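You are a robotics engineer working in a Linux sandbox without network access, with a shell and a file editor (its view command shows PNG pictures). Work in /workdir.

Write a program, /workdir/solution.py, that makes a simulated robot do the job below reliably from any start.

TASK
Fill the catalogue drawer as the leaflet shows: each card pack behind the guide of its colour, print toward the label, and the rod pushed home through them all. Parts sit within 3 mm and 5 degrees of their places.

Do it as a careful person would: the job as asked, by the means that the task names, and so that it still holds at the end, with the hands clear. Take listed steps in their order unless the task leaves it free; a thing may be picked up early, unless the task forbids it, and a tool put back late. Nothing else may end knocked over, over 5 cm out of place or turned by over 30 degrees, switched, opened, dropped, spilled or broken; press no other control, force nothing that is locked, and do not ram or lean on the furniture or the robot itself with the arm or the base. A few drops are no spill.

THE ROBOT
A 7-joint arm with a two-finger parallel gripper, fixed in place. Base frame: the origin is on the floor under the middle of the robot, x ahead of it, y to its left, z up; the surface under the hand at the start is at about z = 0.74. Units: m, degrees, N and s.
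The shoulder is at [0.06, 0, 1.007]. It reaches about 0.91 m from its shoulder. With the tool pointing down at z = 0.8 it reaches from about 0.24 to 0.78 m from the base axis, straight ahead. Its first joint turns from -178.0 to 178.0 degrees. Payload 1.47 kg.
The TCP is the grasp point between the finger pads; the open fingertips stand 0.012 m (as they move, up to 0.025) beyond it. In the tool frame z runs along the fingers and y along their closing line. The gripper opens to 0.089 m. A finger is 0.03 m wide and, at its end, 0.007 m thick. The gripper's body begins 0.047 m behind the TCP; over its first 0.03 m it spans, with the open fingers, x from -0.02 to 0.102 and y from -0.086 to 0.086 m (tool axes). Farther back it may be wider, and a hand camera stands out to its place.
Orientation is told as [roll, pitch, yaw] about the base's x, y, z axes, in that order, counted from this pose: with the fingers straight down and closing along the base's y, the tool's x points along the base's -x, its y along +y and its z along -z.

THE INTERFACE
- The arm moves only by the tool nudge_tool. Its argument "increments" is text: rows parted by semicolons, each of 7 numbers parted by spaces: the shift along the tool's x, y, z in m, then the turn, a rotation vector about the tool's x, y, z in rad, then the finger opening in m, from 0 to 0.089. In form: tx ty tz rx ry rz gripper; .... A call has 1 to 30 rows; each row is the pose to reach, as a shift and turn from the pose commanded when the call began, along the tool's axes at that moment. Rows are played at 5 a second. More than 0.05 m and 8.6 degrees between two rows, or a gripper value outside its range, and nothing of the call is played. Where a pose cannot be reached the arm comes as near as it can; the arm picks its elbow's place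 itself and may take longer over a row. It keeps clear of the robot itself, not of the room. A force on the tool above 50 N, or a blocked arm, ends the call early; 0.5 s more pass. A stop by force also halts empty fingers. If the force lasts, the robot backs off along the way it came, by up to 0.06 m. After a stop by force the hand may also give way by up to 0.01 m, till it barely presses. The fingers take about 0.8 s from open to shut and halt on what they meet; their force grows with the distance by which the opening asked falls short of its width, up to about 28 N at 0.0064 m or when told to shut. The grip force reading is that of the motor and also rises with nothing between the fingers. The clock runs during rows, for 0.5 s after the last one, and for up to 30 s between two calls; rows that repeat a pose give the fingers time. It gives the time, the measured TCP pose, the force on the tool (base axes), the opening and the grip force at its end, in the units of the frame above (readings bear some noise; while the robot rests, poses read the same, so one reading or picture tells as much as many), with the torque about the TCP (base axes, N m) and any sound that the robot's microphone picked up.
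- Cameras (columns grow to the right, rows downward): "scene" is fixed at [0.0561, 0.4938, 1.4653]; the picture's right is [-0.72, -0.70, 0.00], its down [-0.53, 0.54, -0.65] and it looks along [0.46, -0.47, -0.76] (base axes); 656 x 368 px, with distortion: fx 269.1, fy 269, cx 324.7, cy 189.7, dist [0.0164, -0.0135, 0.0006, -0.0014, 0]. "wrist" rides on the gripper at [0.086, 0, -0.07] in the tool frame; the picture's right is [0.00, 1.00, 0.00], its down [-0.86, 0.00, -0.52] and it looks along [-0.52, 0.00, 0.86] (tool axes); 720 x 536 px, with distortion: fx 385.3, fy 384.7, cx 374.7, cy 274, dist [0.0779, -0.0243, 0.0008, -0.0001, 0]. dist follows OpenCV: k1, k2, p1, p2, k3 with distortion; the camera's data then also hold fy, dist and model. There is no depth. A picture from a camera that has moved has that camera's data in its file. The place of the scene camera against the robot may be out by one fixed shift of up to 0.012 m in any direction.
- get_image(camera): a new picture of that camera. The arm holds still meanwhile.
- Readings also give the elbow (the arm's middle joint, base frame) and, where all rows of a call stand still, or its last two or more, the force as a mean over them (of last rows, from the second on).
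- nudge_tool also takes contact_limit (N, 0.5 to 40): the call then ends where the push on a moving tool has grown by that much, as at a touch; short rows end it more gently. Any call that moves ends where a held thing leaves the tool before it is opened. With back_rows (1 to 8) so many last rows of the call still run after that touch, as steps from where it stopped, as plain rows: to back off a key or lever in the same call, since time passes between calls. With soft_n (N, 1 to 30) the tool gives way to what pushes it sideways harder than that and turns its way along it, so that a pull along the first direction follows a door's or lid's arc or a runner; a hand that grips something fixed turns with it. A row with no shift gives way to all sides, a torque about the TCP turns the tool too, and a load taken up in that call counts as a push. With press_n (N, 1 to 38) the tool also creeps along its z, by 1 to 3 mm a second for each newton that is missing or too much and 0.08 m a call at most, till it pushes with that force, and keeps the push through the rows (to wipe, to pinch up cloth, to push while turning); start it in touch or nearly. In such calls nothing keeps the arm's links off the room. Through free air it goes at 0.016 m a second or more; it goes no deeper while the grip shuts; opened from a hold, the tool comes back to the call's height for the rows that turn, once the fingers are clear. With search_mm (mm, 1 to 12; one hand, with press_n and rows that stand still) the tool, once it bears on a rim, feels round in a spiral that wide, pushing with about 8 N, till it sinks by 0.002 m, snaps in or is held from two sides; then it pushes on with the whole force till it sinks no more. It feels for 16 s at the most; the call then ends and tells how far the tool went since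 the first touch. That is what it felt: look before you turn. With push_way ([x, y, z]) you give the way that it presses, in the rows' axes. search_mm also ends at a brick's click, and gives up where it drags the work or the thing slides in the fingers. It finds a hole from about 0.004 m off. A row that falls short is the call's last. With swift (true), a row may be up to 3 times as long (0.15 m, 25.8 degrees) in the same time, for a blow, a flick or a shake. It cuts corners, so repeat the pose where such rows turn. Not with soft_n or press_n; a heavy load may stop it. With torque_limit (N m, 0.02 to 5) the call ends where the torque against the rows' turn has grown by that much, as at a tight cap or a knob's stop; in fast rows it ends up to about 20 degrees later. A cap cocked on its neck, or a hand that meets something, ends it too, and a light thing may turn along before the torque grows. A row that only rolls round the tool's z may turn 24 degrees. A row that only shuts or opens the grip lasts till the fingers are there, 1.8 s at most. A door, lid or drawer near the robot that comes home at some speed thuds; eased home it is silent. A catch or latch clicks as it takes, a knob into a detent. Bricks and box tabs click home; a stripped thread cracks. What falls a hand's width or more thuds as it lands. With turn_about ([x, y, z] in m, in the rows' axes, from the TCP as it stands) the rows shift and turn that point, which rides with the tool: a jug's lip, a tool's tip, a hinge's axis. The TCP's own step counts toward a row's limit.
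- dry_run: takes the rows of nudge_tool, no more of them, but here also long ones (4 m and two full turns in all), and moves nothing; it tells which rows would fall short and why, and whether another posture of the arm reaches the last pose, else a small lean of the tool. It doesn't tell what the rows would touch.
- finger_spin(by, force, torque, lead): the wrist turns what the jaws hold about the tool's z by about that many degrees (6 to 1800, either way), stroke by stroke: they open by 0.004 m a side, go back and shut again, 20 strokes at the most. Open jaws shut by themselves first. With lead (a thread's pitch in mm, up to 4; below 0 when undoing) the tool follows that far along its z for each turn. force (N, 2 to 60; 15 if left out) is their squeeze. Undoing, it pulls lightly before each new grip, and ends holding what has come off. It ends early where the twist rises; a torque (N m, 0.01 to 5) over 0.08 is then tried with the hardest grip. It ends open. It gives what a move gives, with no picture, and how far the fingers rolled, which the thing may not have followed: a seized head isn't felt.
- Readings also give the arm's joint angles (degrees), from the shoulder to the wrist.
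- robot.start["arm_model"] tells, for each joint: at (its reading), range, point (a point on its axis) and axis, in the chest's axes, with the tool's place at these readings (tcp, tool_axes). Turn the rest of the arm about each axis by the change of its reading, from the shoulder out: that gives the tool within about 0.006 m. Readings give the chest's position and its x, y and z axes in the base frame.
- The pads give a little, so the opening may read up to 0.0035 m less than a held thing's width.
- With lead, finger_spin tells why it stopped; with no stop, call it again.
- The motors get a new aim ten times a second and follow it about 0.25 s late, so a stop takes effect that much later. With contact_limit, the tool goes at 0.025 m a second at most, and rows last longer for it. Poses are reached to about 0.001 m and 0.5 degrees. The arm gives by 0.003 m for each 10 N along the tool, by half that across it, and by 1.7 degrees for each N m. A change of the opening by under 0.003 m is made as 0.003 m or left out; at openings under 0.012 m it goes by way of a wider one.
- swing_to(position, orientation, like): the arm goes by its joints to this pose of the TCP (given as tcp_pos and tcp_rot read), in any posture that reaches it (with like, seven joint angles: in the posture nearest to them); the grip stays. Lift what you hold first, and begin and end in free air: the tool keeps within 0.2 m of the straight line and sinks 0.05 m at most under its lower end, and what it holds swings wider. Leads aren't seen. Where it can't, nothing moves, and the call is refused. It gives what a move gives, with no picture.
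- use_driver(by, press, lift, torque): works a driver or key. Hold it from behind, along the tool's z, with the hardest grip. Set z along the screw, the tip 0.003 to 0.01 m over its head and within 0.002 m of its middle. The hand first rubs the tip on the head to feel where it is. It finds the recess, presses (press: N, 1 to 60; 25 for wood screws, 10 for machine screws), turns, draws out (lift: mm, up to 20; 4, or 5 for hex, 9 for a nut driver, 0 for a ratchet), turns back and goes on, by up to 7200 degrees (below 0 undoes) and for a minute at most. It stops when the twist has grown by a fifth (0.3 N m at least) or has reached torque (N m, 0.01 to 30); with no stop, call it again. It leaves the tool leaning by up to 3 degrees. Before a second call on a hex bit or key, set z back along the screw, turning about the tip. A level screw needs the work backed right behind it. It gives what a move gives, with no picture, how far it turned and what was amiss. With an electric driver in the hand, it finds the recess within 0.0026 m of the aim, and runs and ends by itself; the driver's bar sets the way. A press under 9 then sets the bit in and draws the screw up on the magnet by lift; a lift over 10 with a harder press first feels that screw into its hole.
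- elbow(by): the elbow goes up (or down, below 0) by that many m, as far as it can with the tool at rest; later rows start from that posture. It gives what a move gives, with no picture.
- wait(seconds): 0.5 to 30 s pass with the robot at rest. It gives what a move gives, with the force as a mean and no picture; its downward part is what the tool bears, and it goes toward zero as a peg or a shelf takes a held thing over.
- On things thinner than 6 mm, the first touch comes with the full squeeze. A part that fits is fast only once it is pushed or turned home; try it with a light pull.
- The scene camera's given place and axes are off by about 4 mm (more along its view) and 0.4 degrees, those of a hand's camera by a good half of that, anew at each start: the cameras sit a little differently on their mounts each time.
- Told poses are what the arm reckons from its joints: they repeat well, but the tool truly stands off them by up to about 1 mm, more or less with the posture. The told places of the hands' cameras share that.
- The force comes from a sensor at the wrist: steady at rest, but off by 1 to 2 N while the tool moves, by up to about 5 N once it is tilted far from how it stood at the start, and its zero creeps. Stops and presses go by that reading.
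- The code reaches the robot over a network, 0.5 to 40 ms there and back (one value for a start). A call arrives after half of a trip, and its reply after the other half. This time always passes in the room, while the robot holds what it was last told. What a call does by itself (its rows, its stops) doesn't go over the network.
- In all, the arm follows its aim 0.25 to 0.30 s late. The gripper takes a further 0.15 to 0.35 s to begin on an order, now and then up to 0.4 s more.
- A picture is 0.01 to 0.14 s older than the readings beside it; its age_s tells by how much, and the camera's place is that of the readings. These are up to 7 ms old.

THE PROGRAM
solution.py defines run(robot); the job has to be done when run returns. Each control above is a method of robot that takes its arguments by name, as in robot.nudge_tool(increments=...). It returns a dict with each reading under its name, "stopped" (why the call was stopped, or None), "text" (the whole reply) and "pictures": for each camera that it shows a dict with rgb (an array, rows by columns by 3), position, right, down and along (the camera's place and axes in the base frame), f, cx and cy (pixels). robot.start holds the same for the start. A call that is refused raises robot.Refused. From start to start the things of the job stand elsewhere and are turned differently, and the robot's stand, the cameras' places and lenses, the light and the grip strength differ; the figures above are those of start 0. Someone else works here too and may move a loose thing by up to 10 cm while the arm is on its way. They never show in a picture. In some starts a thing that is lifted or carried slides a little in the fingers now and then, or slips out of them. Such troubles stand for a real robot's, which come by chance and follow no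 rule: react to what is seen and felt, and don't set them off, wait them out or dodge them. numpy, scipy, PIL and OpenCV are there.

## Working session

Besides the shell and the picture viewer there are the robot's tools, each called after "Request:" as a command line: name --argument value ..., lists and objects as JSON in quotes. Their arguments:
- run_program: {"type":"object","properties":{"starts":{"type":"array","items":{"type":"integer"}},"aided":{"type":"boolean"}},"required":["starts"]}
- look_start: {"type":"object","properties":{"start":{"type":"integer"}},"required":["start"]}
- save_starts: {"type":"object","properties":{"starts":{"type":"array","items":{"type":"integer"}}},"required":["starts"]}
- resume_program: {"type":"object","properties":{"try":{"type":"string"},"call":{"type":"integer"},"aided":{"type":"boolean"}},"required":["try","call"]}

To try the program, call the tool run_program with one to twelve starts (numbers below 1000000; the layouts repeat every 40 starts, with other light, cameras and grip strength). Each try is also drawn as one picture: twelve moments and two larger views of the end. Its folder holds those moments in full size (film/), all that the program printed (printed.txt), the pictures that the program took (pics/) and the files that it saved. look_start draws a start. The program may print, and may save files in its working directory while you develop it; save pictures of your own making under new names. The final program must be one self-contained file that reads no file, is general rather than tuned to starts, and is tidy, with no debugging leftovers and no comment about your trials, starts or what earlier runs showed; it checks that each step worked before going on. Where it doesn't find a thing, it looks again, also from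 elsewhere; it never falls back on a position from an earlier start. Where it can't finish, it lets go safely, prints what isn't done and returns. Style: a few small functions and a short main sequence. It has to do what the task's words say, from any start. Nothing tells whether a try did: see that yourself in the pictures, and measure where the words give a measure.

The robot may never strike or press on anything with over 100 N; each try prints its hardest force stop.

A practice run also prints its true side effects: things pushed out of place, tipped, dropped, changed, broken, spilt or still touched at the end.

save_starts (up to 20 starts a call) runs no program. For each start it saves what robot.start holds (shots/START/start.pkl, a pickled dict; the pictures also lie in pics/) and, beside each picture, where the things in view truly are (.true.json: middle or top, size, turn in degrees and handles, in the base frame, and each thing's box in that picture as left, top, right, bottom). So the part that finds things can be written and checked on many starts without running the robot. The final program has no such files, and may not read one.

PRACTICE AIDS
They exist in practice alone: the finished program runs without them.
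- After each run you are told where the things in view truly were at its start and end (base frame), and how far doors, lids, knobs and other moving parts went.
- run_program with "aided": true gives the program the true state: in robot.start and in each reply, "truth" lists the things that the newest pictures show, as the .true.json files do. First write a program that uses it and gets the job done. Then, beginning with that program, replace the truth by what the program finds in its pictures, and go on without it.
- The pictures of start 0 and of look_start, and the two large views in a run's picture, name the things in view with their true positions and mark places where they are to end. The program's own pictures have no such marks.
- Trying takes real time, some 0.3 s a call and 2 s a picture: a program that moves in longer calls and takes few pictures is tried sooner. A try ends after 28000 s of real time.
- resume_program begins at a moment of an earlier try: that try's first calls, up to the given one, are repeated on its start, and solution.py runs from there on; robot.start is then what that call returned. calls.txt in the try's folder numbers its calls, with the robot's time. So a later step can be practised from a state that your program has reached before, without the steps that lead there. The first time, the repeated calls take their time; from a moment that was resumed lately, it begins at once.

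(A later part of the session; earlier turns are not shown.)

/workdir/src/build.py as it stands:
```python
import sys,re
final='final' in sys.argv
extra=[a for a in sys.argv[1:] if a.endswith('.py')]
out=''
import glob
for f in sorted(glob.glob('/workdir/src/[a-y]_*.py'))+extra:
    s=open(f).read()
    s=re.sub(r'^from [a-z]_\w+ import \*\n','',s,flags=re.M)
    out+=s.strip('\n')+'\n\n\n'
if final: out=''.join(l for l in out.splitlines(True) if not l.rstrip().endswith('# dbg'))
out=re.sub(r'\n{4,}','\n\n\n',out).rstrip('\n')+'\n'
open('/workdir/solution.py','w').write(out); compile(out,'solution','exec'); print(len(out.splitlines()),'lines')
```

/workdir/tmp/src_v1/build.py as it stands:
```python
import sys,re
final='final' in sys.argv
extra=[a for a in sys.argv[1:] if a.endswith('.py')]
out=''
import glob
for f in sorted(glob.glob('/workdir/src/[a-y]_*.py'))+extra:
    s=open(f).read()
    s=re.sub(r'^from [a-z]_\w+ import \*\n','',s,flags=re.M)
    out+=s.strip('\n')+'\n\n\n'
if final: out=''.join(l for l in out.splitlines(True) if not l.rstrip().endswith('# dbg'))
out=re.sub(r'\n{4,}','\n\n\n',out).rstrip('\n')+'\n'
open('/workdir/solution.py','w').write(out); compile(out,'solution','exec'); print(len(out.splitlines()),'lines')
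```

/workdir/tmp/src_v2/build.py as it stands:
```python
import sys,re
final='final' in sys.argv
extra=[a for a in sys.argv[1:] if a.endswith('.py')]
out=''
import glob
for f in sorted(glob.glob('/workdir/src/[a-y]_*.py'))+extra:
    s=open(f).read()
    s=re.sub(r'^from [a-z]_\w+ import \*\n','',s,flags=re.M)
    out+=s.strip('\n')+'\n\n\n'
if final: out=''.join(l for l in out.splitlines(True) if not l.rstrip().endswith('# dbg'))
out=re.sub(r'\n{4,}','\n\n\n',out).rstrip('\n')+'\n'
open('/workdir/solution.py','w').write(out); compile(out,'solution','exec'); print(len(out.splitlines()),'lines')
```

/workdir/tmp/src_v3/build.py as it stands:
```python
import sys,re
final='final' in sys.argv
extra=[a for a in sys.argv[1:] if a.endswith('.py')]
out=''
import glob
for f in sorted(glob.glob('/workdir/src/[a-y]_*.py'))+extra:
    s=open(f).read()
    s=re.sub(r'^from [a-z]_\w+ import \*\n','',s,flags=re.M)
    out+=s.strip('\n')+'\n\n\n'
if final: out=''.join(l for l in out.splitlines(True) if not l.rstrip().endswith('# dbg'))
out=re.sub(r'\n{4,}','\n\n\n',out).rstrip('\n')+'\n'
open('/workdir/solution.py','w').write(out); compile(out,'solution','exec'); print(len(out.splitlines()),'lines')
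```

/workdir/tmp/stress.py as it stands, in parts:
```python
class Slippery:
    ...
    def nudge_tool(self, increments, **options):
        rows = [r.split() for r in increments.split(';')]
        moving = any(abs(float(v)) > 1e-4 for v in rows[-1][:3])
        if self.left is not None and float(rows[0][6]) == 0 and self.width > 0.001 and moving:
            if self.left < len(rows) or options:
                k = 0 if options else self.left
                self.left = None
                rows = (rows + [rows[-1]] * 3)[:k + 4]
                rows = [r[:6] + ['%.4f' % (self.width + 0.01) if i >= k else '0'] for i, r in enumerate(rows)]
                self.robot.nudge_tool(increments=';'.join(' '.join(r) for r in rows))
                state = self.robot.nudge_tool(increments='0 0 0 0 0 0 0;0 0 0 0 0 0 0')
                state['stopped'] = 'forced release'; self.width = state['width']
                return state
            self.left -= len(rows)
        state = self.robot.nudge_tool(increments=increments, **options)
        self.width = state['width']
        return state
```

```bash
cd /workdir/tmp; (OMP_NUM_THREADS=1 timeout 550 python lay.py $(seq 0 2 39) > l0.txt 2>&1 &  OMP_NUM_THREADS=1 timeout 550 python lay.py $(seq 1 2 39) > l1.txt 2>&1; wait); cat l0.txt l1.txt | wc -l; cat l0.txt l1.txt | grep "None\|\[\|no good\|Error" ; cat l0.txt l1.txt | awk '{print $(NF-2), $NF}' | sort | uniq -c | tr '\n' ';'
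cat > cfg.py <<'E'
SEED, ROWS = 1, (2, 16)
CHANCE = lambda n: 0.3 * ('guide' in n)
E
cd ../src && python build.py ../tmp/stress.py ../tmp/cfg.py ../tmp/x7.py
```

```text
40
     16 0 34;     11 10 32;      2 15 32;      1 15 33;      1 20 32;      3 20 34;      3 30 33;      1 30 34;      1 30 36;      1 40 34;1519 lines
```

Request:
run_program --starts '[3,4,7,8,16,20]'

```text
start 3: the program ran to its end; ended at 806 s after 486 calls; force stops 0; side effects: none; picture: runs/033_start3/film.png
truly, at the start (base frame, m): catalogue drawer middle [0.63, -0.039, 0.787], turned -75.0 degrees; guide card middle [0.561, -0.371, 0.793], turned -118.0 degrees; card pack middle [0.678, 0.31, 0.783], turned -108.0 degrees; guide card middle [0.511, -0.467, 0.793], turned -118.0 degrees; card pack middle [0.421, 0.357, 0.783], turned -90.0 degrees; guide card middle [0.612, -0.276, 0.793], turned -118.0 degrees; card pack middle [0.421, 0.189, 0.783], turned -90.0 degrees; guide card middle [0.544, -0.403, 0.793], turned -118.0 degrees; card pack middle [0.66, 0.257, 0.783], turned -108.0 degrees; guide card middle [0.595, -0.308, 0.793], turned -118.0 degrees; card pack middle [0.421, 0.245, 0.783], turned -90.0 degrees; guide card middle [0.528, -0.435, 0.793], turned -118.0 degrees; card pack middle [0.695, 0.364, 0.783], turned -108.0 degrees; guide card middle [0.578, -0.339, 0.793], turned -118.0 degrees; card pack middle [0.421, 0.301, 0.783], turned -90.0 degrees; follower block middle [0.643, 0.204, 0.785], turned -108.0 degrees
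truly, at the end (base frame, m): catalogue drawer middle [0.63, -0.039, 0.787], turned -70.0 degrees; guide card middle [0.666, -0.134, 0.801], turned -70.0 degrees; card pack middle [0.661, -0.118, 0.791], turned -70.0 degrees; guide card middle [0.655, -0.105, 0.801], turned -70.0 degrees; card pack middle [0.648, -0.089, 0.791], turned -69.0 degrees; guide card middle [0.644, -0.074, 0.801], turned -70.0 degrees; card pack middle [0.638, -0.059, 0.791], turned -70.0 degrees; guide card middle [0.633, -0.044, 0.801], turned -70.0 degrees; card pack middle [0.627, -0.029, 0.791], turned -70.0 degrees; guide card middle [0.622, -0.014, 0.801], turned -70.0 degrees; card pack middle [0.615, 0.0, 0.791], turned -69.0 degrees; guide card middle [0.61, 0.016, 0.801], turned -70.0 degrees; card pack middle [0.604, 0.03, 0.791], turned -69.0 degrees; guide card middle [0.599, 0.045, 0.801], turned -70.0 degrees; card pack middle [0.594, 0.06, 0.791], turned -69.0 degrees; follower block middle [0.586, 0.079, 0.793], turned -69.0 degrees
The drawer is filled and the rod is home.

start 4: the program ran to its end; ended at 1534 s after 843 calls; force stops 0; side effects: none; picture: runs/033_start4/film.png
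truly, at the start (base frame, m): catalogue drawer middle [0.57, -0.052, 0.787], turned -102.0 degrees; guide card middle [0.449, -0.413, 0.793], turned -99.0 degrees; card pack middle [0.618, 0.29, 0.783], turned -84.0 degrees; guide card middle [0.433, -0.52, 0.793], turned -99.0 degrees; card pack middle [0.375, 0.346, 0.783], turned -85.0 degrees; guide card middle [0.466, -0.306, 0.793], turned -99.0 degrees; card pack middle [0.389, 0.179, 0.783], turned -85.0 degrees; guide card middle [0.444, -0.449, 0.793], turned -99.0 degrees; card pack middle [0.625, 0.235, 0.783], turned -84.0 degrees; guide card middle [0.46, -0.342, 0.793], turned -99.0 degrees; card pack middle [0.384, 0.235, 0.783], turned -85.0 degrees; guide card middle [0.438, -0.484, 0.793], turned -99.0 degrees; card pack middle [0.612, 0.346, 0.783], turned -84.0 degrees; guide card middle [0.455, -0.378, 0.793], turned -99.0 degrees; card pack middle [0.379, 0.29, 0.783], turned -85.0 degrees; follower block middle [0.631, 0.179, 0.785], turned -84.0 degrees
truly, at the end (base frame, m): catalogue drawer middle [0.57, -0.053, 0.787], turned -90.0 degrees; guide card middle [0.571, -0.155, 0.801], turned -90.0 degrees; card pack middle [0.57, -0.138, 0.791], turned -90.0 degrees; guide card middle [0.398, -0.12, 0.741], turned -134.0 degrees; card pack middle [0.569, -0.104, 0.791], turned -90.0 degrees; guide card middle [0.57, -0.091, 0.801], turned -90.0 degrees; card pack middle [0.571, -0.075, 0.791], turned -89.0 degrees; guide card middle [0.571, -0.058, 0.801], turned -90.0 degrees; card pack middle [0.571, -0.043, 0.791], turned -90.0 degrees; guide card middle [0.57, -0.026, 0.801], turned -90.0 degrees; card pack middle [0.569, -0.012, 0.791], turned -90.0 degrees; guide card middle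 [0.57, 0.005, 0.801], turned -90.0 degrees; card pack middle [0.57, 0.021, 0.791], turned -90.0 degrees; guide card middle [0.569, 0.037, 0.801], turned -90.0 degrees; card pack middle [0.57, 0.052, 0.791], turned -90.0 degrees; follower block middle [0.57, 0.074, 0.793], turned -90.0 degrees
Stopped, as the green guide cannot be taken as it lies. Not in place: green guide, rod

start 7: the program ran to its end; ended at 1309 s after 755 calls; force stops 0; side effects: none; picture: runs/033_start7/film.png
truly, at the start (base frame, m): catalogue drawer middle [0.71, 0.016, 0.787], turned -108.0 degrees; guide card middle [0.548, -0.348, 0.793], turned -112.0 degrees; card pack middle [0.668, 0.388, 0.783], turned -99.0 degrees; guide card middle [0.508, -0.449, 0.793], turned -112.0 degrees; card pack middle [0.478, 0.444, 0.783], turned -92.0 degrees; guide card middle [0.588, -0.248, 0.793], turned -112.0 degrees; card pack middle [0.472, 0.276, 0.783], turned -92.0 degrees; guide card middle [0.534, -0.382, 0.793], turned -112.0 degrees; card pack middle [0.659, 0.333, 0.783], turned -99.0 degrees; guide card middle [0.574, -0.281, 0.793], turned -112.0 degrees; card pack middle [0.474, 0.332, 0.783], turned -92.0 degrees; guide card middle [0.521, -0.415, 0.793], turned -112.0 degrees; card pack middle [0.677, 0.444, 0.783], turned -99.0 degrees; guide card middle [0.561, -0.315, 0.793], turned -112.0 degrees; card pack middle [0.476, 0.388, 0.783], turned -92.0 degrees; follower block middle [0.65, 0.278, 0.785], turned -99.0 degrees
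truly, at the end (base frame, m): catalogue drawer middle [0.711, 0.015, 0.787], turned -94.0 degrees; guide card middle [0.695, -0.098, 0.881], turned -94.0 degrees; card pack middle [0.668, 0.388, 0.783], turned -99.0 degrees; guide card middle [0.706, -0.054, 0.801], turned -94.0 degrees; card pack middle [0.706, -0.038, 0.791], turned -95.0 degrees; guide card middle [0.708, -0.022, 0.801], turned -94.0 degrees; card pack middle [0.709, -0.005, 0.791], turned -95.0 degrees; guide card middle [0.711, 0.01, 0.801], turned -94.0 degrees; card pack middle [0.713, 0.026, 0.791], turned -94.0 degrees; guide card middle [0.713, 0.042, 0.801], turned -94.0 degrees; card pack middle [0.713, 0.06, 0.791], turned -94.0 degrees; guide card middle [0.715, 0.073, 0.801], turned -94.0 degrees; card pack middle [0.716, 0.09, 0.791], turned -94.0 degrees; guide card middle [0.718, 0.105, 0.801], turned -94.0 degrees; card pack middle [0.72, 0.122, 0.791], turned -94.0 degrees; follower block middle [0.721, 0.142, 0.793], turned -94.0 degrees
Stopped, as the red guide does not go in. Not in place: red guide, red pack, rod

start 8: the program ran to its end; ended at 793 s after 490 calls; force stops 0; side effects: none; picture: runs/033_start8/film.png
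truly, at the start (base frame, m): catalogue drawer middle [0.557, 0.019, 0.787], turned -109.0 degrees; guide card middle [0.395, -0.37, 0.793], turned -81.0 degrees; card pack middle [0.548, 0.369, 0.783], turned -84.0 degrees; guide card middle [0.411, -0.477, 0.793], turned -81.0 degrees; card pack middle [0.334, 0.441, 0.783], turned -85.0 degrees; guide card middle [0.378, -0.263, 0.793], turned -81.0 degrees; card pack middle [0.349, 0.273, 0.783], turned -85.0 degrees; guide card middle [0.4, -0.406, 0.793], turned -81.0 degrees; card pack middle [0.554, 0.313, 0.783], turned -84.0 degrees; guide card middle [0.383, -0.299, 0.793], turned -81.0 degrees; card pack middle [0.344, 0.329, 0.783], turned -85.0 degrees; guide card middle [0.406, -0.441, 0.793], turned -81.0 degrees; card pack middle [0.542, 0.424, 0.783], turned -84.0 degrees; guide card middle [0.389, -0.334, 0.793], turned -81.0 degrees; card pack middle [0.339, 0.385, 0.783], turned -85.0 degrees; follower block middle [0.56, 0.257, 0.785], turned -84.0 degrees
truly, at the end (base frame, m): catalogue drawer middle [0.558, 0.021, 0.787], turned -97.0 degrees; guide card middle [0.546, -0.08, 0.801], turned -97.0 degrees; card pack middle [0.548, -0.063, 0.791], turned -98.0 degrees; guide card middle [0.55, -0.048, 0.801], turned -97.0 degrees; card pack middle [0.551, -0.03, 0.791], turned -97.0 degrees; guide card middle [0.553, -0.016, 0.801], turned -97.0 degrees; card pack middle [0.555, 0.0, 0.791], turned -97.0 degrees; guide card middle [0.557, 0.016, 0.801], turned -97.0 degrees; card pack middle [0.56, 0.033, 0.791], turned -97.0 degrees; guide card middle [0.562, 0.048, 0.801], turned -97.0 degrees; card pack middle [0.562, 0.063, 0.791], turned -97.0 degrees; guide card middle [0.565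, 0.08, 0.801], turned -97.0 degrees; card pack middle [0.567, 0.096, 0.791], turned -97.0 degrees; guide card middle [0.569, 0.111, 0.801], turned -97.0 degrees; card pack middle [0.571, 0.126, 0.791], turned -97.0 degrees; follower block middle [0.573, 0.147, 0.793], turned -97.0 degrees
The drawer is filled and the rod is home.

start 16: the program ran to its end; ended at 1395 s after 769 calls; force stops 0; side effects: none; picture: runs/033_start16/film.png
truly, at the start (base frame, m): catalogue drawer middle [0.678, -0.093, 0.787], turned -65.0 degrees; guide card middle [0.548, -0.42, 0.793], turned -60.0 degrees; card pack middle [0.718, 0.273, 0.783], turned -108.0 degrees; guide card middle [0.602, -0.514, 0.793], turned -60.0 degrees; card pack middle [0.475, 0.297, 0.783], turned -81.0 degrees; guide card middle [0.494, -0.327, 0.793], turned -60.0 degrees; card pack middle [0.501, 0.131, 0.783], turned -81.0 degrees; guide card middle [0.566, -0.452, 0.793], turned -60.0 degrees; card pack middle [0.701, 0.22, 0.783], turned -108.0 degrees; guide card middle [0.512, -0.358, 0.793], turned -60.0 degrees; card pack middle [0.493, 0.186, 0.783], turned -81.0 degrees; guide card middle [0.584, -0.483, 0.793], turned -60.0 degrees; card pack middle [0.735, 0.327, 0.783], turned -108.0 degrees; guide card middle [0.53, -0.389, 0.793], turned -60.0 degrees; card pack middle [0.484, 0.242, 0.783], turned -81.0 degrees; follower block middle [0.683, 0.167, 0.785], turned -108.0 degrees
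truly, at the end (base frame, m): catalogue drawer middle [0.677, -0.094, 0.787], turned -83.0 degrees; guide card middle [0.547, -0.416, 0.793], turned -66.0 degrees; card pack middle [0.718, 0.273, 0.783], turned -108.0 degrees; guide card middle [0.594, -0.516, 0.793], turned -65.0 degrees; card pack middle [0.475, 0.297, 0.783], turned -81.0 degrees; guide card middle [0.503, -0.322, 0.793], turned -66.0 degrees; card pack middle [0.501, 0.131, 0.783], turned -81.0 degrees; guide card middle [0.628, -0.285, 0.765], turned -122.0 degrees; card pack middle [0.691, -0.211, 0.871], turned -83.0 degrees; guide card middle [0.665, -0.117, 0.784], turned -173.0 degrees; card pack middle [0.672, -0.052, 0.791], turned -82.0 degrees; guide card middle [0.671, -0.036, 0.801], turned -83.0 degrees; card pack middle [0.67, -0.021, 0.791], turned -83.0 degrees; guide card middle [0.667, -0.004, 0.801], turned -83.0 degrees; card pack middle [0.665, 0.01, 0.791], turned -84.0 degrees; follower block middle [0.663, 0.031, 0.793], turned -83.0 degrees
Stopped, as the blue pack does not go in. Not in place: orange guide, blue guide, blue pack, yellow guide, yellow pack, green guide, green pack, red guide, red pack, rod

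start 20: the program ran to its end; ended at 1012 s after 597 calls; force stops 0; side effects: none; picture: runs/033_start20/film.png
truly, at the start (base frame, m): catalogue drawer middle [0.574, -0.055, 0.787], turned -84.0 degrees; guide card middle [0.521, -0.375, 0.793], turned -72.0 degrees; card pack middle [0.592, 0.325, 0.783], turned -69.0 degrees; guide card middle [0.554, -0.478, 0.793], turned -72.0 degrees; card pack middle [0.381, 0.362, 0.783], turned -81.0 degrees; guide card middle [0.488, -0.272, 0.793], turned -72.0 degrees; card pack middle [0.406, 0.196, 0.783], turned -81.0 degrees; guide card middle [0.532, -0.409, 0.793], turned -72.0 degrees; card pack middle [0.612, 0.273, 0.783], turned -69.0 degrees; guide card middle [0.499, -0.306, 0.793], turned -72.0 degrees; card pack middle [0.398, 0.252, 0.783], turned -81.0 degrees; guide card middle [0.543, -0.444, 0.793], turned -72.0 degrees; card pack middle [0.573, 0.378, 0.783], turned -69.0 degrees; guide card middle [0.51, -0.341, 0.793], turned -72.0 degrees; card pack middle [0.389, 0.307, 0.783], turned -81.0 degrees; follower block middle [0.632, 0.22, 0.785], turned -69.0 degrees
truly, at the end (base frame, m): catalogue drawer middle [0.574, -0.055, 0.787], turned -79.0 degrees; guide card middle [0.595, -0.155, 0.801], turned -79.0 degrees; card pack middle [0.592, -0.139, 0.791], turned -78.0 degrees; guide card middle [0.588, -0.123, 0.801], turned -79.0 degrees; card pack middle [0.584, -0.107, 0.791], turned -79.0 degrees; guide card middle [0.581, -0.092, 0.801], turned -79.0 degrees; card pack middle [0.579, -0.076, 0.791], turned -79.0 degrees; guide card middle [0.576, -0.061, 0.801], turned -79.0 degrees; card pack middle [0.573, -0.045, 0.791], turned -79.0 degrees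; guide card middle [0.569, -0.029, 0.801], turned -79.0 degrees; card pack middle [0.565, -0.014, 0.791], turned -78.0 degrees; guide card middle [0.562, 0.002, 0.801], turned -79.0 degrees; card pack middle [0.56, 0.018, 0.791], turned -79.0 degrees; guide card middle [0.556, 0.033, 0.801], turned -79.0 degrees; card pack middle [0.554, 0.049, 0.791], turned -79.0 degrees; follower block middle [0.548, 0.069, 0.793], turned -79.0 degrees
The drawer is filled and the rod is home.
```

```bash
cd /workdir; for s in 3 4 7 8 16 20; do echo "== $s"; grep -h "CAUGHT\|DROPPED\|PRESSED\|LOCATED\|REGRASP\|SET DOWN\|NUDGE\|gripped 7" runs/033_start$s/log.txt | sed 's/ chest.*//; s/  */ /g; s/ guide//; s/forced release//' | cut -c1-78 | awk '{k=$1 $2; if (k==p && $1=="LOCATED") n++; else {if (n) print " (+" n ")"; n=0; print}; p=k}' | head -42; done
```

```text
== 3
DROPPED  [ 586. -186.4 950.8] 177.8
LOCATED white 0.79 0.15 [ 574.6 -316. 769.8] [ -0.3 -13.5 -116.5]
 (+1)
DROPPED  [ 666.6 -133.7 950.2] 645.3
LOCATED red 0.74 0.14 [ 694.7 -123.7 788. ] [ 30.4 -20.9 -78.3]
== 4
DROPPED  [ 569.6 -122. 949.9] 495.0
LOCATED green 0.85 0.11 [558.8 -38.4 791. ] [117.5 58.5 35. ]
CAUGHT green pack True
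SET DOWN green pack [ 0.2 -0.1 26.4] [0.8, -0.3, -0.7]
LOCATED green pack 0.87 0.49 [ 567.6 -172.1 854.7] [ 19. 0. -91.4]
 (+1)
CAUGHT green True
CAUGHT green True
CAUGHT green True
LOCATED green 0.82 0.51 [ 556.2 -202.8 740.1] [ -46.3 89.6 -153.8]
NUDGE green [ 544.9 -238.5 741.3] [-85.8 27.1 0. ] [-180. 0. -110.]
LOCATED green 0.84 0.5 [ 484.4 -180.9 741.4] [-159.5 88.4 91.8]
REGRASP 75 [-178.2 -29.4 -19.6] [-90. -12. 180.]
 gripped 71.6 1.4 [-0.5, -1.3, 0.3]
LOCATED green 0.8 0.51 [ 485.7 -179.7 741.6] [-164.1 88.7 87.8]
REGRASP 75 [-178.2 -44.6 -19.3] [-90. -12. 180.]
 gripped 71.6 0.1 [-0.2, -0.9, -0.3]
LOCATED green 0.84 0.51 [ 487.5 -178.1 741.6] [-167.1 88.4 81.2]
REGRASP 75 [-178.2 -29.6 -22.6] [-90. -12. 180.]
LOCATED green 0.84 0.52 [ 488.5 -179.3 741.6] [-169.1 88.6 75.4]
REGRASP 75 [-178.4 -29.7 -26.3] [-90. -12. 180.]
 gripped 72.5 1.4 [-1.2, -1.4, 2.9]
LOCATED green 0.81 0.51 [ 489.2 -178.4 741.3] [-160.6 88.6 83.6]
REGRASP 75 [-178.5 -29.5 -26.5] [-90. -12. 180.]
 gripped 71.9 1.4 [-1.5, -1.7, 2.9]
LOCATED green 0.83 0.51 [ 489.8 -178.8 741.3] [-161.5 88.7 81.7]
REGRASP 75 [-178.6 -29.6 -27.5] [-90. -12. 180.]
 gripped 71.9 0.9 [-1.0, -1.3, 3.1]
LOCATED green 0.79 0.52 [ 491.9 -179.4 740.9] [-145. 89.5 92. ]
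REGRASP 75 [-179.5 -29.7 -33.3] [-90. -12. 180.]
 gripped 76.0 17.3 [-0.6, -0.6, 0.5]
DROPPED stopped in row 2: [ 423.1 -181.2 848.7] 1080.2
LOCATED green 0.79 0.52 [ 492.2 -183.1 740.9] [-135.1 88.5 90.3]
DROPPED  [ 538.8 -219. 949.8] 1134.5
LOCATED red 0.85 0.58 [ 497.6 -302.5 768.8] [-175.6 -74.7 80.1]
NUDGE red [ 501. -266.2 759.9] [-26.2 -36.6 0. ] [180. 0. -31.3]
LOCATED red 0.82 0.55 [ 479.5 -331.8 769.9] [-173.7 -73.9 81.5]
REGRASP 75 [161.4 30.5 -11.6] [90. 12. 0.]
 gripped 76.0 18.4 [0.6, 0.0, 0.3]
SET DOWN red [0.2 0.3 0.1] [1.0, -1.1, -0.3]
LOCATED red 0.69 0.15 [ 606.9 -159. 819.5] [ 90.3 11.3 -90.6]
LOCATED green 0.83 0.51 [ 472.7 -213.4 739.3] [ 1.5 87. -136.9]
== 7
DROPPED  [ 612.2 -174.6 950.4] 158.6
LOCATED white 0.71 0.19 [ 566.6 -311.7 767.8] [ 0.1 -24.7 -108. ]
 (+1)
DROPPED  [701.1 38.5 950.9] 286.6
LOCATED purple 0.86 0.76 [665.5 -48.3 807.3] [-112.8 -89.5 -19.4]
REGRASP 75 [179.7 -44.5 -42.1] [-90. -12. 180.]
 gripped 76.0 18.7 [-1.0, -1.3, -0.3]
SET DOWN purple [ 0.6 -0. 1.8] [-1.2, -1.0, 0.2]
LOCATED purple 0.8 0.19 [738.4 -91.4 820.8] [-90.2 -10.2 85.6]
CAUGHT purple pack True
SET DOWN purple pack [0.7 0.2 4.1] [0.3, -0.7, -0.5]
LOCATED purple pack 0.99 0.47 [ 703.4 -101.4 834.4] [ -0. -0.3 -94.5]
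CAUGHT orange True
CAUGHT orange pack True
SET DOWN orange pack [0.7 0.2 0.2] [0.0, -0.3, 0.1]
LOCATED orange pack 0.96 0.42 [ 701.7 -101. 834.2] [ -0. -0.3 -94.2]
CAUGHT orange pack False
SET DOWN orange pack [-0.4 -0.3 29.6] [-0.7, -0.2, -0.3]
LOCATED orange pack 0.99 0.41 [ 692.1 -100.6 834.4] [ 0. -0.1 -94.2]
DROPPED  [710.8 -21.9 910.9] 788.6
LOCATED yellow 0.84 0.2 [687.7 -21.4 784.6] [-25.4 0.1 -94.1]
DROPPED stopped in row 5: [ 705.7 -23.2 1007.5] 826.1
LOCATED yellow 0.83 0.19 [689.5 -22.3 784.2] [-25. -0.8 -93.7]
CAUGHT yellow True
CAUGHT yellow True
CAUGHT green True
CAUGHT red True
CAUGHT red True
CAUGHT red True
CAUGHT red True
CAUGHT red True
CAUGHT red True
CAUGHT red True
CAUGHT red True
== 8
DROPPED  [561.6 46. 950.4] 293.7
LOCATED orange 0.87 0.42 [533.1 18.7 786.1] [-35.6 -37.8 -77.4]
CAUGHT yellow True
CAUGHT green True
== 16
DROPPED  [669.9 -4.5 910.7] 230.7
LOCATED white 0.75 0.14 [664.1 -5.4 758.2] [ -2.1 -1. -83.2]
CAUGHT white pack False
SET DOWN white pack [-0.4 -0.7 0.2] [0.1, 0.2, -0.5]
LOCATED white pack 0.55 0.81 [ 913.3 -127.2 901.3] [ 173.3 -36.8 -173.9]
 (+2)
DROPPED  [ 611.1 -298.6 949.6] 349.3
LOCATED purple 0.85 0.04 [ 584.5 -409.1 767.3] [ 0.2 -5.6 -62.5]
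 (+1)
NUDGE purple [ 554.4 -415.8 841.9] [-139.6 -10.6 0. ] [180. 0. -34.3]
LOCATED purple 0.81 0.11 [ 576.7 -415.7 767. ] [ 0.2 -9.6 -64.3]
DROPPED  [678.2 -68.3 900.4] 538.8
LOCATED orange 0.79 0.61 [656.9 -67.6 784.5] [ -96.4 66.7 -174.3]
NUDGE orange [ 664.8 -104.3 783.7] [-13.4 -42.9 0. ] [180. 0. -5.9]
LOCATED orange 0.76 0.59 [655.4 -69.3 785.8] [ -98.5 66.1 -176.7]
 (+1)
NUDGE orange [ 664.5 -106.8 783.8] [-14.6 -42.6 0. ] [180. 0. -6.1]
LOCATED orange 0.79 0.56 [656.1 -71.9 785.2] [ -95.6 65.8 -174.7]
DROPPED  [ 666.3 -134.3 947.9] 758.5
LOCATED blue 0.85 0.47 [ 647.4 -245.9 742.5] [ -1.2 56.9 -117.2]
NUDGE blue [ 634. -273.7 763.8] [125.6 -61.8 0. ] [180. -30. 24.2]
LOCATED blue 0.89 0.36 [ 648.5 -250.6 741.4] [ -0.8 60.7 -123. ]
CAUGHT blue pack True
SET DOWN blue pack [0.1 0.4 1.3] [0.0, 0.1, -0.6]
LOCATED blue pack 0.81 0.44 [ 689. -210.5 834.9] [ -0. -0.2 -83.4]
CAUGHT blue pack True
SET DOWN blue pack [0.3 0.3 2. ] [0.0, -0.3, -2.0]
LOCATED blue pack 0.87 0.44 [ 688.7 -210.6 834.2] [ -0.3 -0.2 -83.2]
CAUGHT blue pack False
SET DOWN blue pack [-0.2 -0.2 0.3] [0.5, 0.1, -0.3]
LOCATED blue pack 0.83 0.44 [ 690.3 -209.2 833.9] [ -0.5 -0.1 -83.1]
CAUGHT blue pack False
SET DOWN blue pack [0.5 0.1 0.7] [0.6, -0.4, -0.7]
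LOCATED blue pack 0.84 0.44 [ 691.3 -210.1 834.2] [ -0.3 -0.4 -83. ]
CAUGHT blue pack True
SET DOWN blue pack [ 0.1 -0.3 1.6] [-0.1, 0.0, -2.1]
LOCATED blue pack 0.79 0.44 [ 689.8 -210.9 834.9] [ -0.3 -0.2 -83. ]
CAUGHT blue pack False
SET DOWN blue pack [0.2 0.5 1.1] [0.0, 0.1, -0.6]
LOCATED blue pack 0.83 0.43 [ 690.5 -209.1 834.9] [ -0.3 -0.1 -83.3]
CAUGHT blue pack True
SET DOWN blue pack [ 0.4 -0.1 1.4] [-0.4, 0.1, -0.8]
== 20
DROPPED  [556.7 32.8 949.7] 166.3
LOCATED white 0.83 0.66 [549.4 -46.3 787.8] [-101.3 -66.5 11.9]
REGRASP 75 [175.5 -6.9 2.1] [-90. -12. 180.]
 gripped 76.0 19.0 [0.8, 0.2, -0.3]
SET DOWN white [-0.1 0.5 2.2] [-0.1, 0.9, -0.3]
LOCATED white 0.81 0.24 [ 631.7 -149.7 819.6] [-89.7 -12.3 101.5]
DROPPED  [ 550. -295.7 949.7] 341.2
LOCATED purple 0.81 0.19 [ 553.1 -397.6 767.8] [ 0.2 -27.6 -68.4]
 (+1)
CAUGHT orange pack True
SET DOWN orange pack [0.2 0. 3.5] [0.2, -0.2, -1.1]
LOCATED orange pack 0.86 0.44 [ 595. -171. 834.1] [ -0. 0.1 -78.5]
CAUGHT green pack True
SET DOWN green pack [-0.7 0.3 5.6] [0.3, -0.1, 0.1]
LOCATED green pack 0.92 0.53 [ 590.5 -171.7 834. ] [ 0. 0. -78.6]
DROPPED  [ 594.1 -155.4 949.8] 862.5
LOCATED red 0.79 0.1 [ 612.7 -139.6 785.8] [ 26.8 -12.2 -84.6]
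```

```bash
cd /workdir; grep -n "red guide grip" runs/033_start7/log.txt; sed -n '/red guide grip/,$p' runs/033_start7/log.txt | sed 's/  */ /g' | cut -c1-110 | head -48; grep "hand" runs/033_start7/log.txt | sed 's/  */ /g' | head -24 | paste - -
```

```text
252:red guide grip [ 0.  0. 48.] [180.   0.  90.] t 1085.8
red guide grip [ 0. 0. 48.] [180. 0. 90.] t 1085.8
 gripped 2.0 24.0 [-0.3, -0.6, 0.6]
 drawer 0.79 [-0.3 0. ] -0.4
 hand 0.93 [ 0.4 -0. -0. ] [0. 0. 0.]
 stop row 9: the force on the [-0.3 -0.5 -6.6] [-0.7, 0.2, 0.0]
 corner False [-0.5 -0.8 56.4] [-4.6 0. 0.1] [-0.7, 0.2, 0.0]
 down [-0.5 -0.8 56.4] [-4.6 0. 0.1] [-0.7, 0.2, 0.0]
CAUGHT red guide True
 squared [0.5 0.4 4.8] [0.4, -0.4, 5.8]
 drawer 0.81 [-0. 0.2] -0.0
 hand 0.95 [-0.2 -0. 0. ] [0. 0. 0.]
 stop row 21: the force on th [ 9.1 -0.9 -0.1] [-0.6, -0.1, 0.1]
 felt 0.1 [-0.6, -0.1, 0.1]
 stop row 6: the force on the [ 0.2 0.3 -9.7] [-0.8, -0.2, -0.2]
 corner False [ 0.1 -2. 59.6] [-5.2 0.2 0.3] [-0.8, -0.2, -0.2]
 down [ 0.1 -2. 59.6] [-5.2 0.2 0.3] [-0.8, -0.2, -0.2]
CAUGHT red guide True
 squared [0.4 0.6 5. ] [0.2, -0.7, 4.5]
 drawer 0.79 [ 0.1 -0.3] 0.0
 hand 0.99 [ 0.2 0. -0. ] [-0. 0. 0.]
 stop row 9: the force on the [-0.6 0.5 -5.4] [-0.4, -0.5, 0.7]
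 stop row 9: the force on the [ 0.4 0.3 -6.1] [-0.6, -0.7, 1.3]
 corner False [ 0.4 -2. 55.9] [-5.1 0. 0.4] [-0.6, -0.7, 1.3]
 down [ 0.4 -2. 55.9] [-5.1 0. 0.4] [-0.6, -0.7, 1.3]
CAUGHT red guide True
 stop [-0.6 0.5 -9.6] [-5.3, 0.1, 12.5]
 squared [0.8 0.9 9.6] [-5.3, 0.1, 12.5]
 stop [ 0.5 -0. 9.9] [-0.6, -0.2, 0.0]
 drawer 0.77 [-0.2 0.4] -0.0
 hand 0.7 [ 0.2 -0. -0. ] [-0. 0. -0.]
 stop row 21: the force on th [ 9.1 -1.4 -0.4] [-0.9, -0.2, 0.3]
 felt -0.1 [-0.9, -0.2, 0.3]
 corner False [ 0.7 4.7 49.8] [-5. 0.1 0. ] [-0.5, -0.5, 0.2]
 down [ 0.7 4.7 49.8] [-5. 0.1 0. ] [-0.5, -0.5, 0.2]
CAUGHT red guide True
 stop [-10.5 -14. 16.8] [-0.7, -0.1, -0.1]
 swing False [-6.3, 54.8, -4.1, 29.3, 3.1, 100.5, -3.7] [-8.8 42.1 0. 49.7 0. 87.8 -4.2]
 squared [-0.4 0. 0.3] [-0.8, -0.6, -0.1]
 drawer 0.78 [ 0. -0.3] 0.0
 hand 0.93 [-0.4 -0. 0. ] [-0. 0. 0.]
 stop row 6: the force on the [ 0.2 0.1 -15. ] [-0.5, -0.4, 0.9]
 stop row 3: the force on the [ 0.3 0.5 -15.6] [-0.8, 0.0, 0.1]
 corner False [ 0.6 -1.9 65.5] [-5.1 -0.1 -0. ] [-0.8, 0.0, 0.1]
 down [ 0.6 -1.9 65.5] [-5.1 -0.1 -0. ] [-0.8, 0.0, 0.1]
CAUGHT red guide True
 stop row 26: the force on th [ 0.2 0.1 -22.5] [-1.5, -0.1, 0.7]
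 squared [ 0.1 0.7 22.5] [-1.5, -0.1, 0.7]
 drawer 0.77 [ 0.1 -0.1] -0.0
 hand 0.8 [0.4 0. 0. ] [0. 0. 0.]	 hand 0.93 [ 0.2 0. -0. ] [0. 0. 0.]
 hand 0.79 [0.4 0.1 0.3] [0.3 0. 0.2]	 hand 1.0 [ 0.4 -0. 0. ] [-0. 0. 0.1]
 hand 0.96 [ 0.3 -2.4 -3.4] [-0.9 0. -0. ]	 hand 0.95 [ 0.2 0.3 -0.5] [ 0.3 0. -0. ]
 hand 0.99 [ 0.3 -0. 0. ] [ 0. 0. -0.]	 hand 0.93 [-0.3 -0. -0. ] [-0. 0. 0.]
 hand 1.0 [0.2 0.2 0.3] [-0. 0. 0.]	 hand 0.51 [-1.9 -0.6 -1.5] [-0.6 0. 0.1]
 hand 1.0 [ 0.3 -3.7 -4.1] [-4.1 0. -0. ]	 hand 0.99 [ 0.3 -0. -0. ] [-0. 0. 0.]
 hand 0.95 [ 0.2 3.4 -1.1] [ 2.7 0. -0.1]	 hand 0.99 [0.3 0. 0. ] [ 0. 0. -0.]
 hand 0.99 [0.2 0. 0. ] [ 0. 0. -0.]	 hand 0.85 [-0.1 0. 0. ] [-0. 0. 0.]
 hand 0.85 [0.4 0. 0. ] [-0. 0. 0.1]	 hand 0.9 [0.4 0.2 0.1] [0.4 0. 0.2]
 hand 0.98 [ 0. 0. -0.] [-0. 0. 0.]	 hand 0.97 [ 0.3 -0. 0. ] [0. 0. 0.]
 hand 1.0 [0.2 0.3 0.6] [-0.2 0. 0. ]	 hand 0.93 [ 0.4 -0. -0. ] [0. 0. 0.]
 hand 0.95 [-0.2 -0. 0. ] [0. 0. 0.]	 hand 0.99 [ 0.2 0. -0. ] [-0. 0. 0.]
```

```bash
cd /workdir; awk '$2>1084 && $2<1160 {printf "%s:%s ", $2, substr($4,1,3)}' runs/033_start7/calls.txt; echo; grep -h "squared" runs/03[23]*/log.txt | sed 's/  */ /g' | paste - - | head -16; sed -n '/red guide grip/,$p' runs/033_start7/log.txt | sed 's/  */ /g' | cut -c1-110 | sed -n '49,75p'; sed -n '/yellow guide grip/,/yellow pack grip/p' runs/032_start118/log.txt | sed 's/  */ /g' | grep -v "drawer\|hand\|down" | cut -c1-100
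```

```text
1085.0:nud 1085.8:nud 1085.8:get 1088.3:nud 1089.3:nud 1092.3:nud 1094.0:nud 1095.4:nud 1099.0:nud 1100.6:nud 1101.6:nud 1102.4:nud 1102.4:get 1105.0:nud 1107.3:nud 1108.9:nud 1110.5:nud 1111.5:nud 1117.9:nud 1120.0:nud 1120.8:nud 1122.4:nud 1124.2:nud 1125.3:nud 1126.1:nud 1126.1:get 1128.5:nud 1130.9:nud 1135.7:nud 1137.1:nud 1138.0:nud 1139.7:nud 1141.3:nud 1143.1:nud 1144.0:nud 1150.4:nud 1152.6:nud 1153.4:nud 1155.2:nud 1157.0:nud 1158.0:nud 1158.8:nud 1158.8:get 
 squared [ 3. -0.8 25.8] [0.4, -0.3, 0.6]	 squared [ 4.9 -0.8 30.4] [0.5, -0.4, 0.4]
 squared [ 5. -0.5 30.3] [1.0, -0.4, 0.3]	 squared [-0.5 -0.8 0.7] [1.6, 0.3, 0.2]
 squared [-0. 0.6 -0.2] [1.0, -0.6, -0.1]	 squared [0.7 1. 5.4] [-3.4, 0.6, 7.9]
 squared [-0.1 2.7 12.5] [-1.8, 0.3, 0.8]	 squared [-0.5 0.6 3.9] [3.1, -0.4, 3.9]
 squared [-0.5 -0.2 0.6] [0.8, -0.5, -0.6]	 squared [ 0.3 -0.2 -0.1] [0.7, -0.5, -0.4]
 squared [-0.3 -0. -0.1] [-0.7, -0.5, 0.1]	 squared [0.6 0.7 1.4] [-1.3, -0.5, 2.1]
 squared [-0.6 1. 0.1] [-1.2, -0.5, -0.3]	 squared [-0.5 0.2 0.3] [-0.5, -0.1, 0.7]
 squared [0.5 0.4 4.8] [0.4, -0.4, 5.8]	 squared [0.4 0.6 5. ] [0.2, -0.7, 4.5]
 squared [0.8 0.9 9.6] [-5.3, 0.1, 12.5]	 squared [-0.4 0. 0.3] [-0.8, -0.6, -0.1]
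 squared [ 0.1 0.7 22.5] [-1.5, -0.1, 0.7]	 squared [ 0.6 -0.8 26.1] [-1.5, -0.6, 1.7]
 squared [ 0.2 -0. 26.9] [-1.7, -0.3, 1.7]	 squared [ 0.8 0.1 27.5] [-2.3, -0.4, 1.7]
 squared [ 0. -0.4 0.3] [-0.3, 0.4, -0.4]	 squared [0.2 0.2 0.3] [-0.2, 0.3, -0.1]
 hand 0.71 [-0.1 -0. 0. ] [0. 0. 0.]
 stop row 6: the force on the [ 0.1 -0.8 -16.4] [-1.1, -0.4, 0.5]
 stop row 6: the force on the [ -1.6 0.2 -14. ] [-0.9, -0.7, 0.0]
 corner False [ 0.1 -0.3 63.9] [-5.3 0. 0.5] [-0.9, -0.7, 0.0]
 down [ 0.1 -0.3 63.9] [-5.3 0. 0.5] [-0.9, -0.7, 0.0]
CAUGHT red guide True
 stop row 24: the force on th [ 1.6 0.3 -26.1] [-1.5, -0.6, 1.7]
 squared [ 0.6 -0.8 26.1] [-1.5, -0.6, 1.7]
 drawer 0.77 [0. 0.1] 0.0
 hand 0.57 [ 0.1 -0. -0. ] [-0. 0. -0.1]
 stop row 6: the force on the [ -0.3 0.3 -13.6] [-1.0, -0.4, 0.8]
 stop row 5: the force on the [ -0.3 0.5 -13.6] [-0.9, -0.5, 0.3]
 corner False [ 0.8 -1. 63.4] [-4.9 -0.2 0.1] [-0.9, -0.5, 0.3]
 down [ 0.8 -1. 63.4] [-4.9 -0.2 0.1] [-0.9, -0.5, 0.3]
CAUGHT red guide True
 stop row 24: the force on th [ 0.6 0.5 -26.9] [-1.7, -0.3, 1.7]
 squared [ 0.2 -0. 26.9] [-1.7, -0.3, 1.7]
 drawer 0.78 [-0.1 0.2] -0.0
 hand 0.86 [-0. 0. -0.] [-0. 0. 0.]
 stop row 7: the force on the [ -0.1 -0.3 -13.2] [-0.6, -0.4, 0.6]
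 stop row 5: the force on the [ -0.2 -1. -12.9] [-1.1, -0.3, 0.1]
 corner False [-1.4 -1.6 62.8] [-5.1 0.3 -0.1] [-1.1, -0.3, 0.1]
 down [-1.4 -1.6 62.8] [-5.1 0.3 -0.1] [-1.1, -0.3, 0.1]
CAUGHT red guide True
 stop row 23: the force on th [ 0.8 0.5 -27.5] [-2.3, -0.4, 1.7]
 squared [ 0.8 0.1 27.5] [-2.3, -0.4, 1.7]
 stop row 8: the force on the [ -0.6 -0.8 -121.1] [-0.8, -0.3, 0.1]
yellow guide grip [ 0. 0. 48.] [180. 0. 90.] t 527.2
 gripped 1.9 24.3 [0.7, 0.3, 0.2]
 stop row 6: the force on the [ -1.2 -0.3 -14.2] [0.9, -0.4, -0.4]
 corner False [ 0. -0.1 64. ] [-4.8 -0.1 -0. ] [0.9, -0.4, -0.4]
CAUGHT yellow guide True
 stop row 23: the force on th [ 1. 3. -25.8] [0.4, -0.3, 0.6]
 squared [ 3. -0.8 25.8] [0.4, -0.3, 0.6]
 stop row 5: the force on the [ -0.1 0.3 -19.2] [1.4, -0.3, 0.5]
 stop row 5: the force on the [ -0.2 -0. -15.2] [1.2, -0.3, -0.2]
 corner False [-0.3 -1.2 65. ] [-4.9 0.2 0. ] [1.2, -0.3, -0.2]
CAUGHT yellow guide True
 stop row 22: the force on th [ 0.7 4.3 -30.4] [0.5, -0.4, 0.4]
 squared [ 4.9 -0.8 30.4] [0.5, -0.4, 0.4]
 stop row 5: the force on the [ 0.6 0.3 -15.9] [1.6, 0.0, 0.4]
 stop row 5: the force on the [ -1.2 0.9 -13.5] [1.7, 0.2, -0.4]
 corner False [ 0.9 -0.5 63.3] [-5. 0.1 0.1] [1.7, 0.2, -0.4]
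CAUGHT yellow guide True
 stop row 21: the force on th [ 0.9 4.3 -30.3] [1.0, -0.4, 0.3]
 squared [ 5. -0.5 30.3] [1.0, -0.4, 0.3]
 stop row 6: the force on the [ -0.2 -0.4 -14.6] [1.2, -0.2, 0.5]
 stop row 5: the force on the [ 0. -0.2 -12.9] [1.3, -0.2, 0.0]
 corner False [-0.5 -1.8 62.7] [-5.2 0.2 -0.2] [1.3, -0.2, 0.0]
CAUGHT yellow guide True
 squared [-0.5 -0.8 0.7] [1.6, 0.3, 0.2]
LOCATED yellow guide 0.79 0.21 [664.6 -76.1 786.6] [-30.8 25.4 -83.3]
yellow guide grip [ 0. -38. 48.] [180. -30. 90.] t 639.6
 stop [-17.7 -56.7 -0.8] [1.2, -0.2, 0.0]
 swing False [-11.9, 54.9, 3.1, 26.4, 6.3, 109.1, -49.6] [-22. 51.3 0. 35.6 22.6 105.4 -25.2]
 gripped 1.9 24.0 [0.6, -0.3, 0.7]
 stop row 20: the force on th [10.6 1.1 0. ] [-0.2, -0.4, 0.5]
 felt 1.4 [-0.2, -0.4, 0.5]
 stop row 6: the force on the [ 3. 0.6 -0.1] [-0.2, -0.7, 0.5]
 corner True [ 0.1 1.1 49.9] [-5.1 0.1 0.1] [-0.2, -0.7, 0.5]
 placed 0.87 [-0.4 0.3 -0.1] [-0.1 -0.1 -0.1]
 pack stand 0.88 [0. 0.4] 0.0
 part 0.91
yellow pack grip [ 0. 0. 48.] [180. 0. 90.] t 692.2
```

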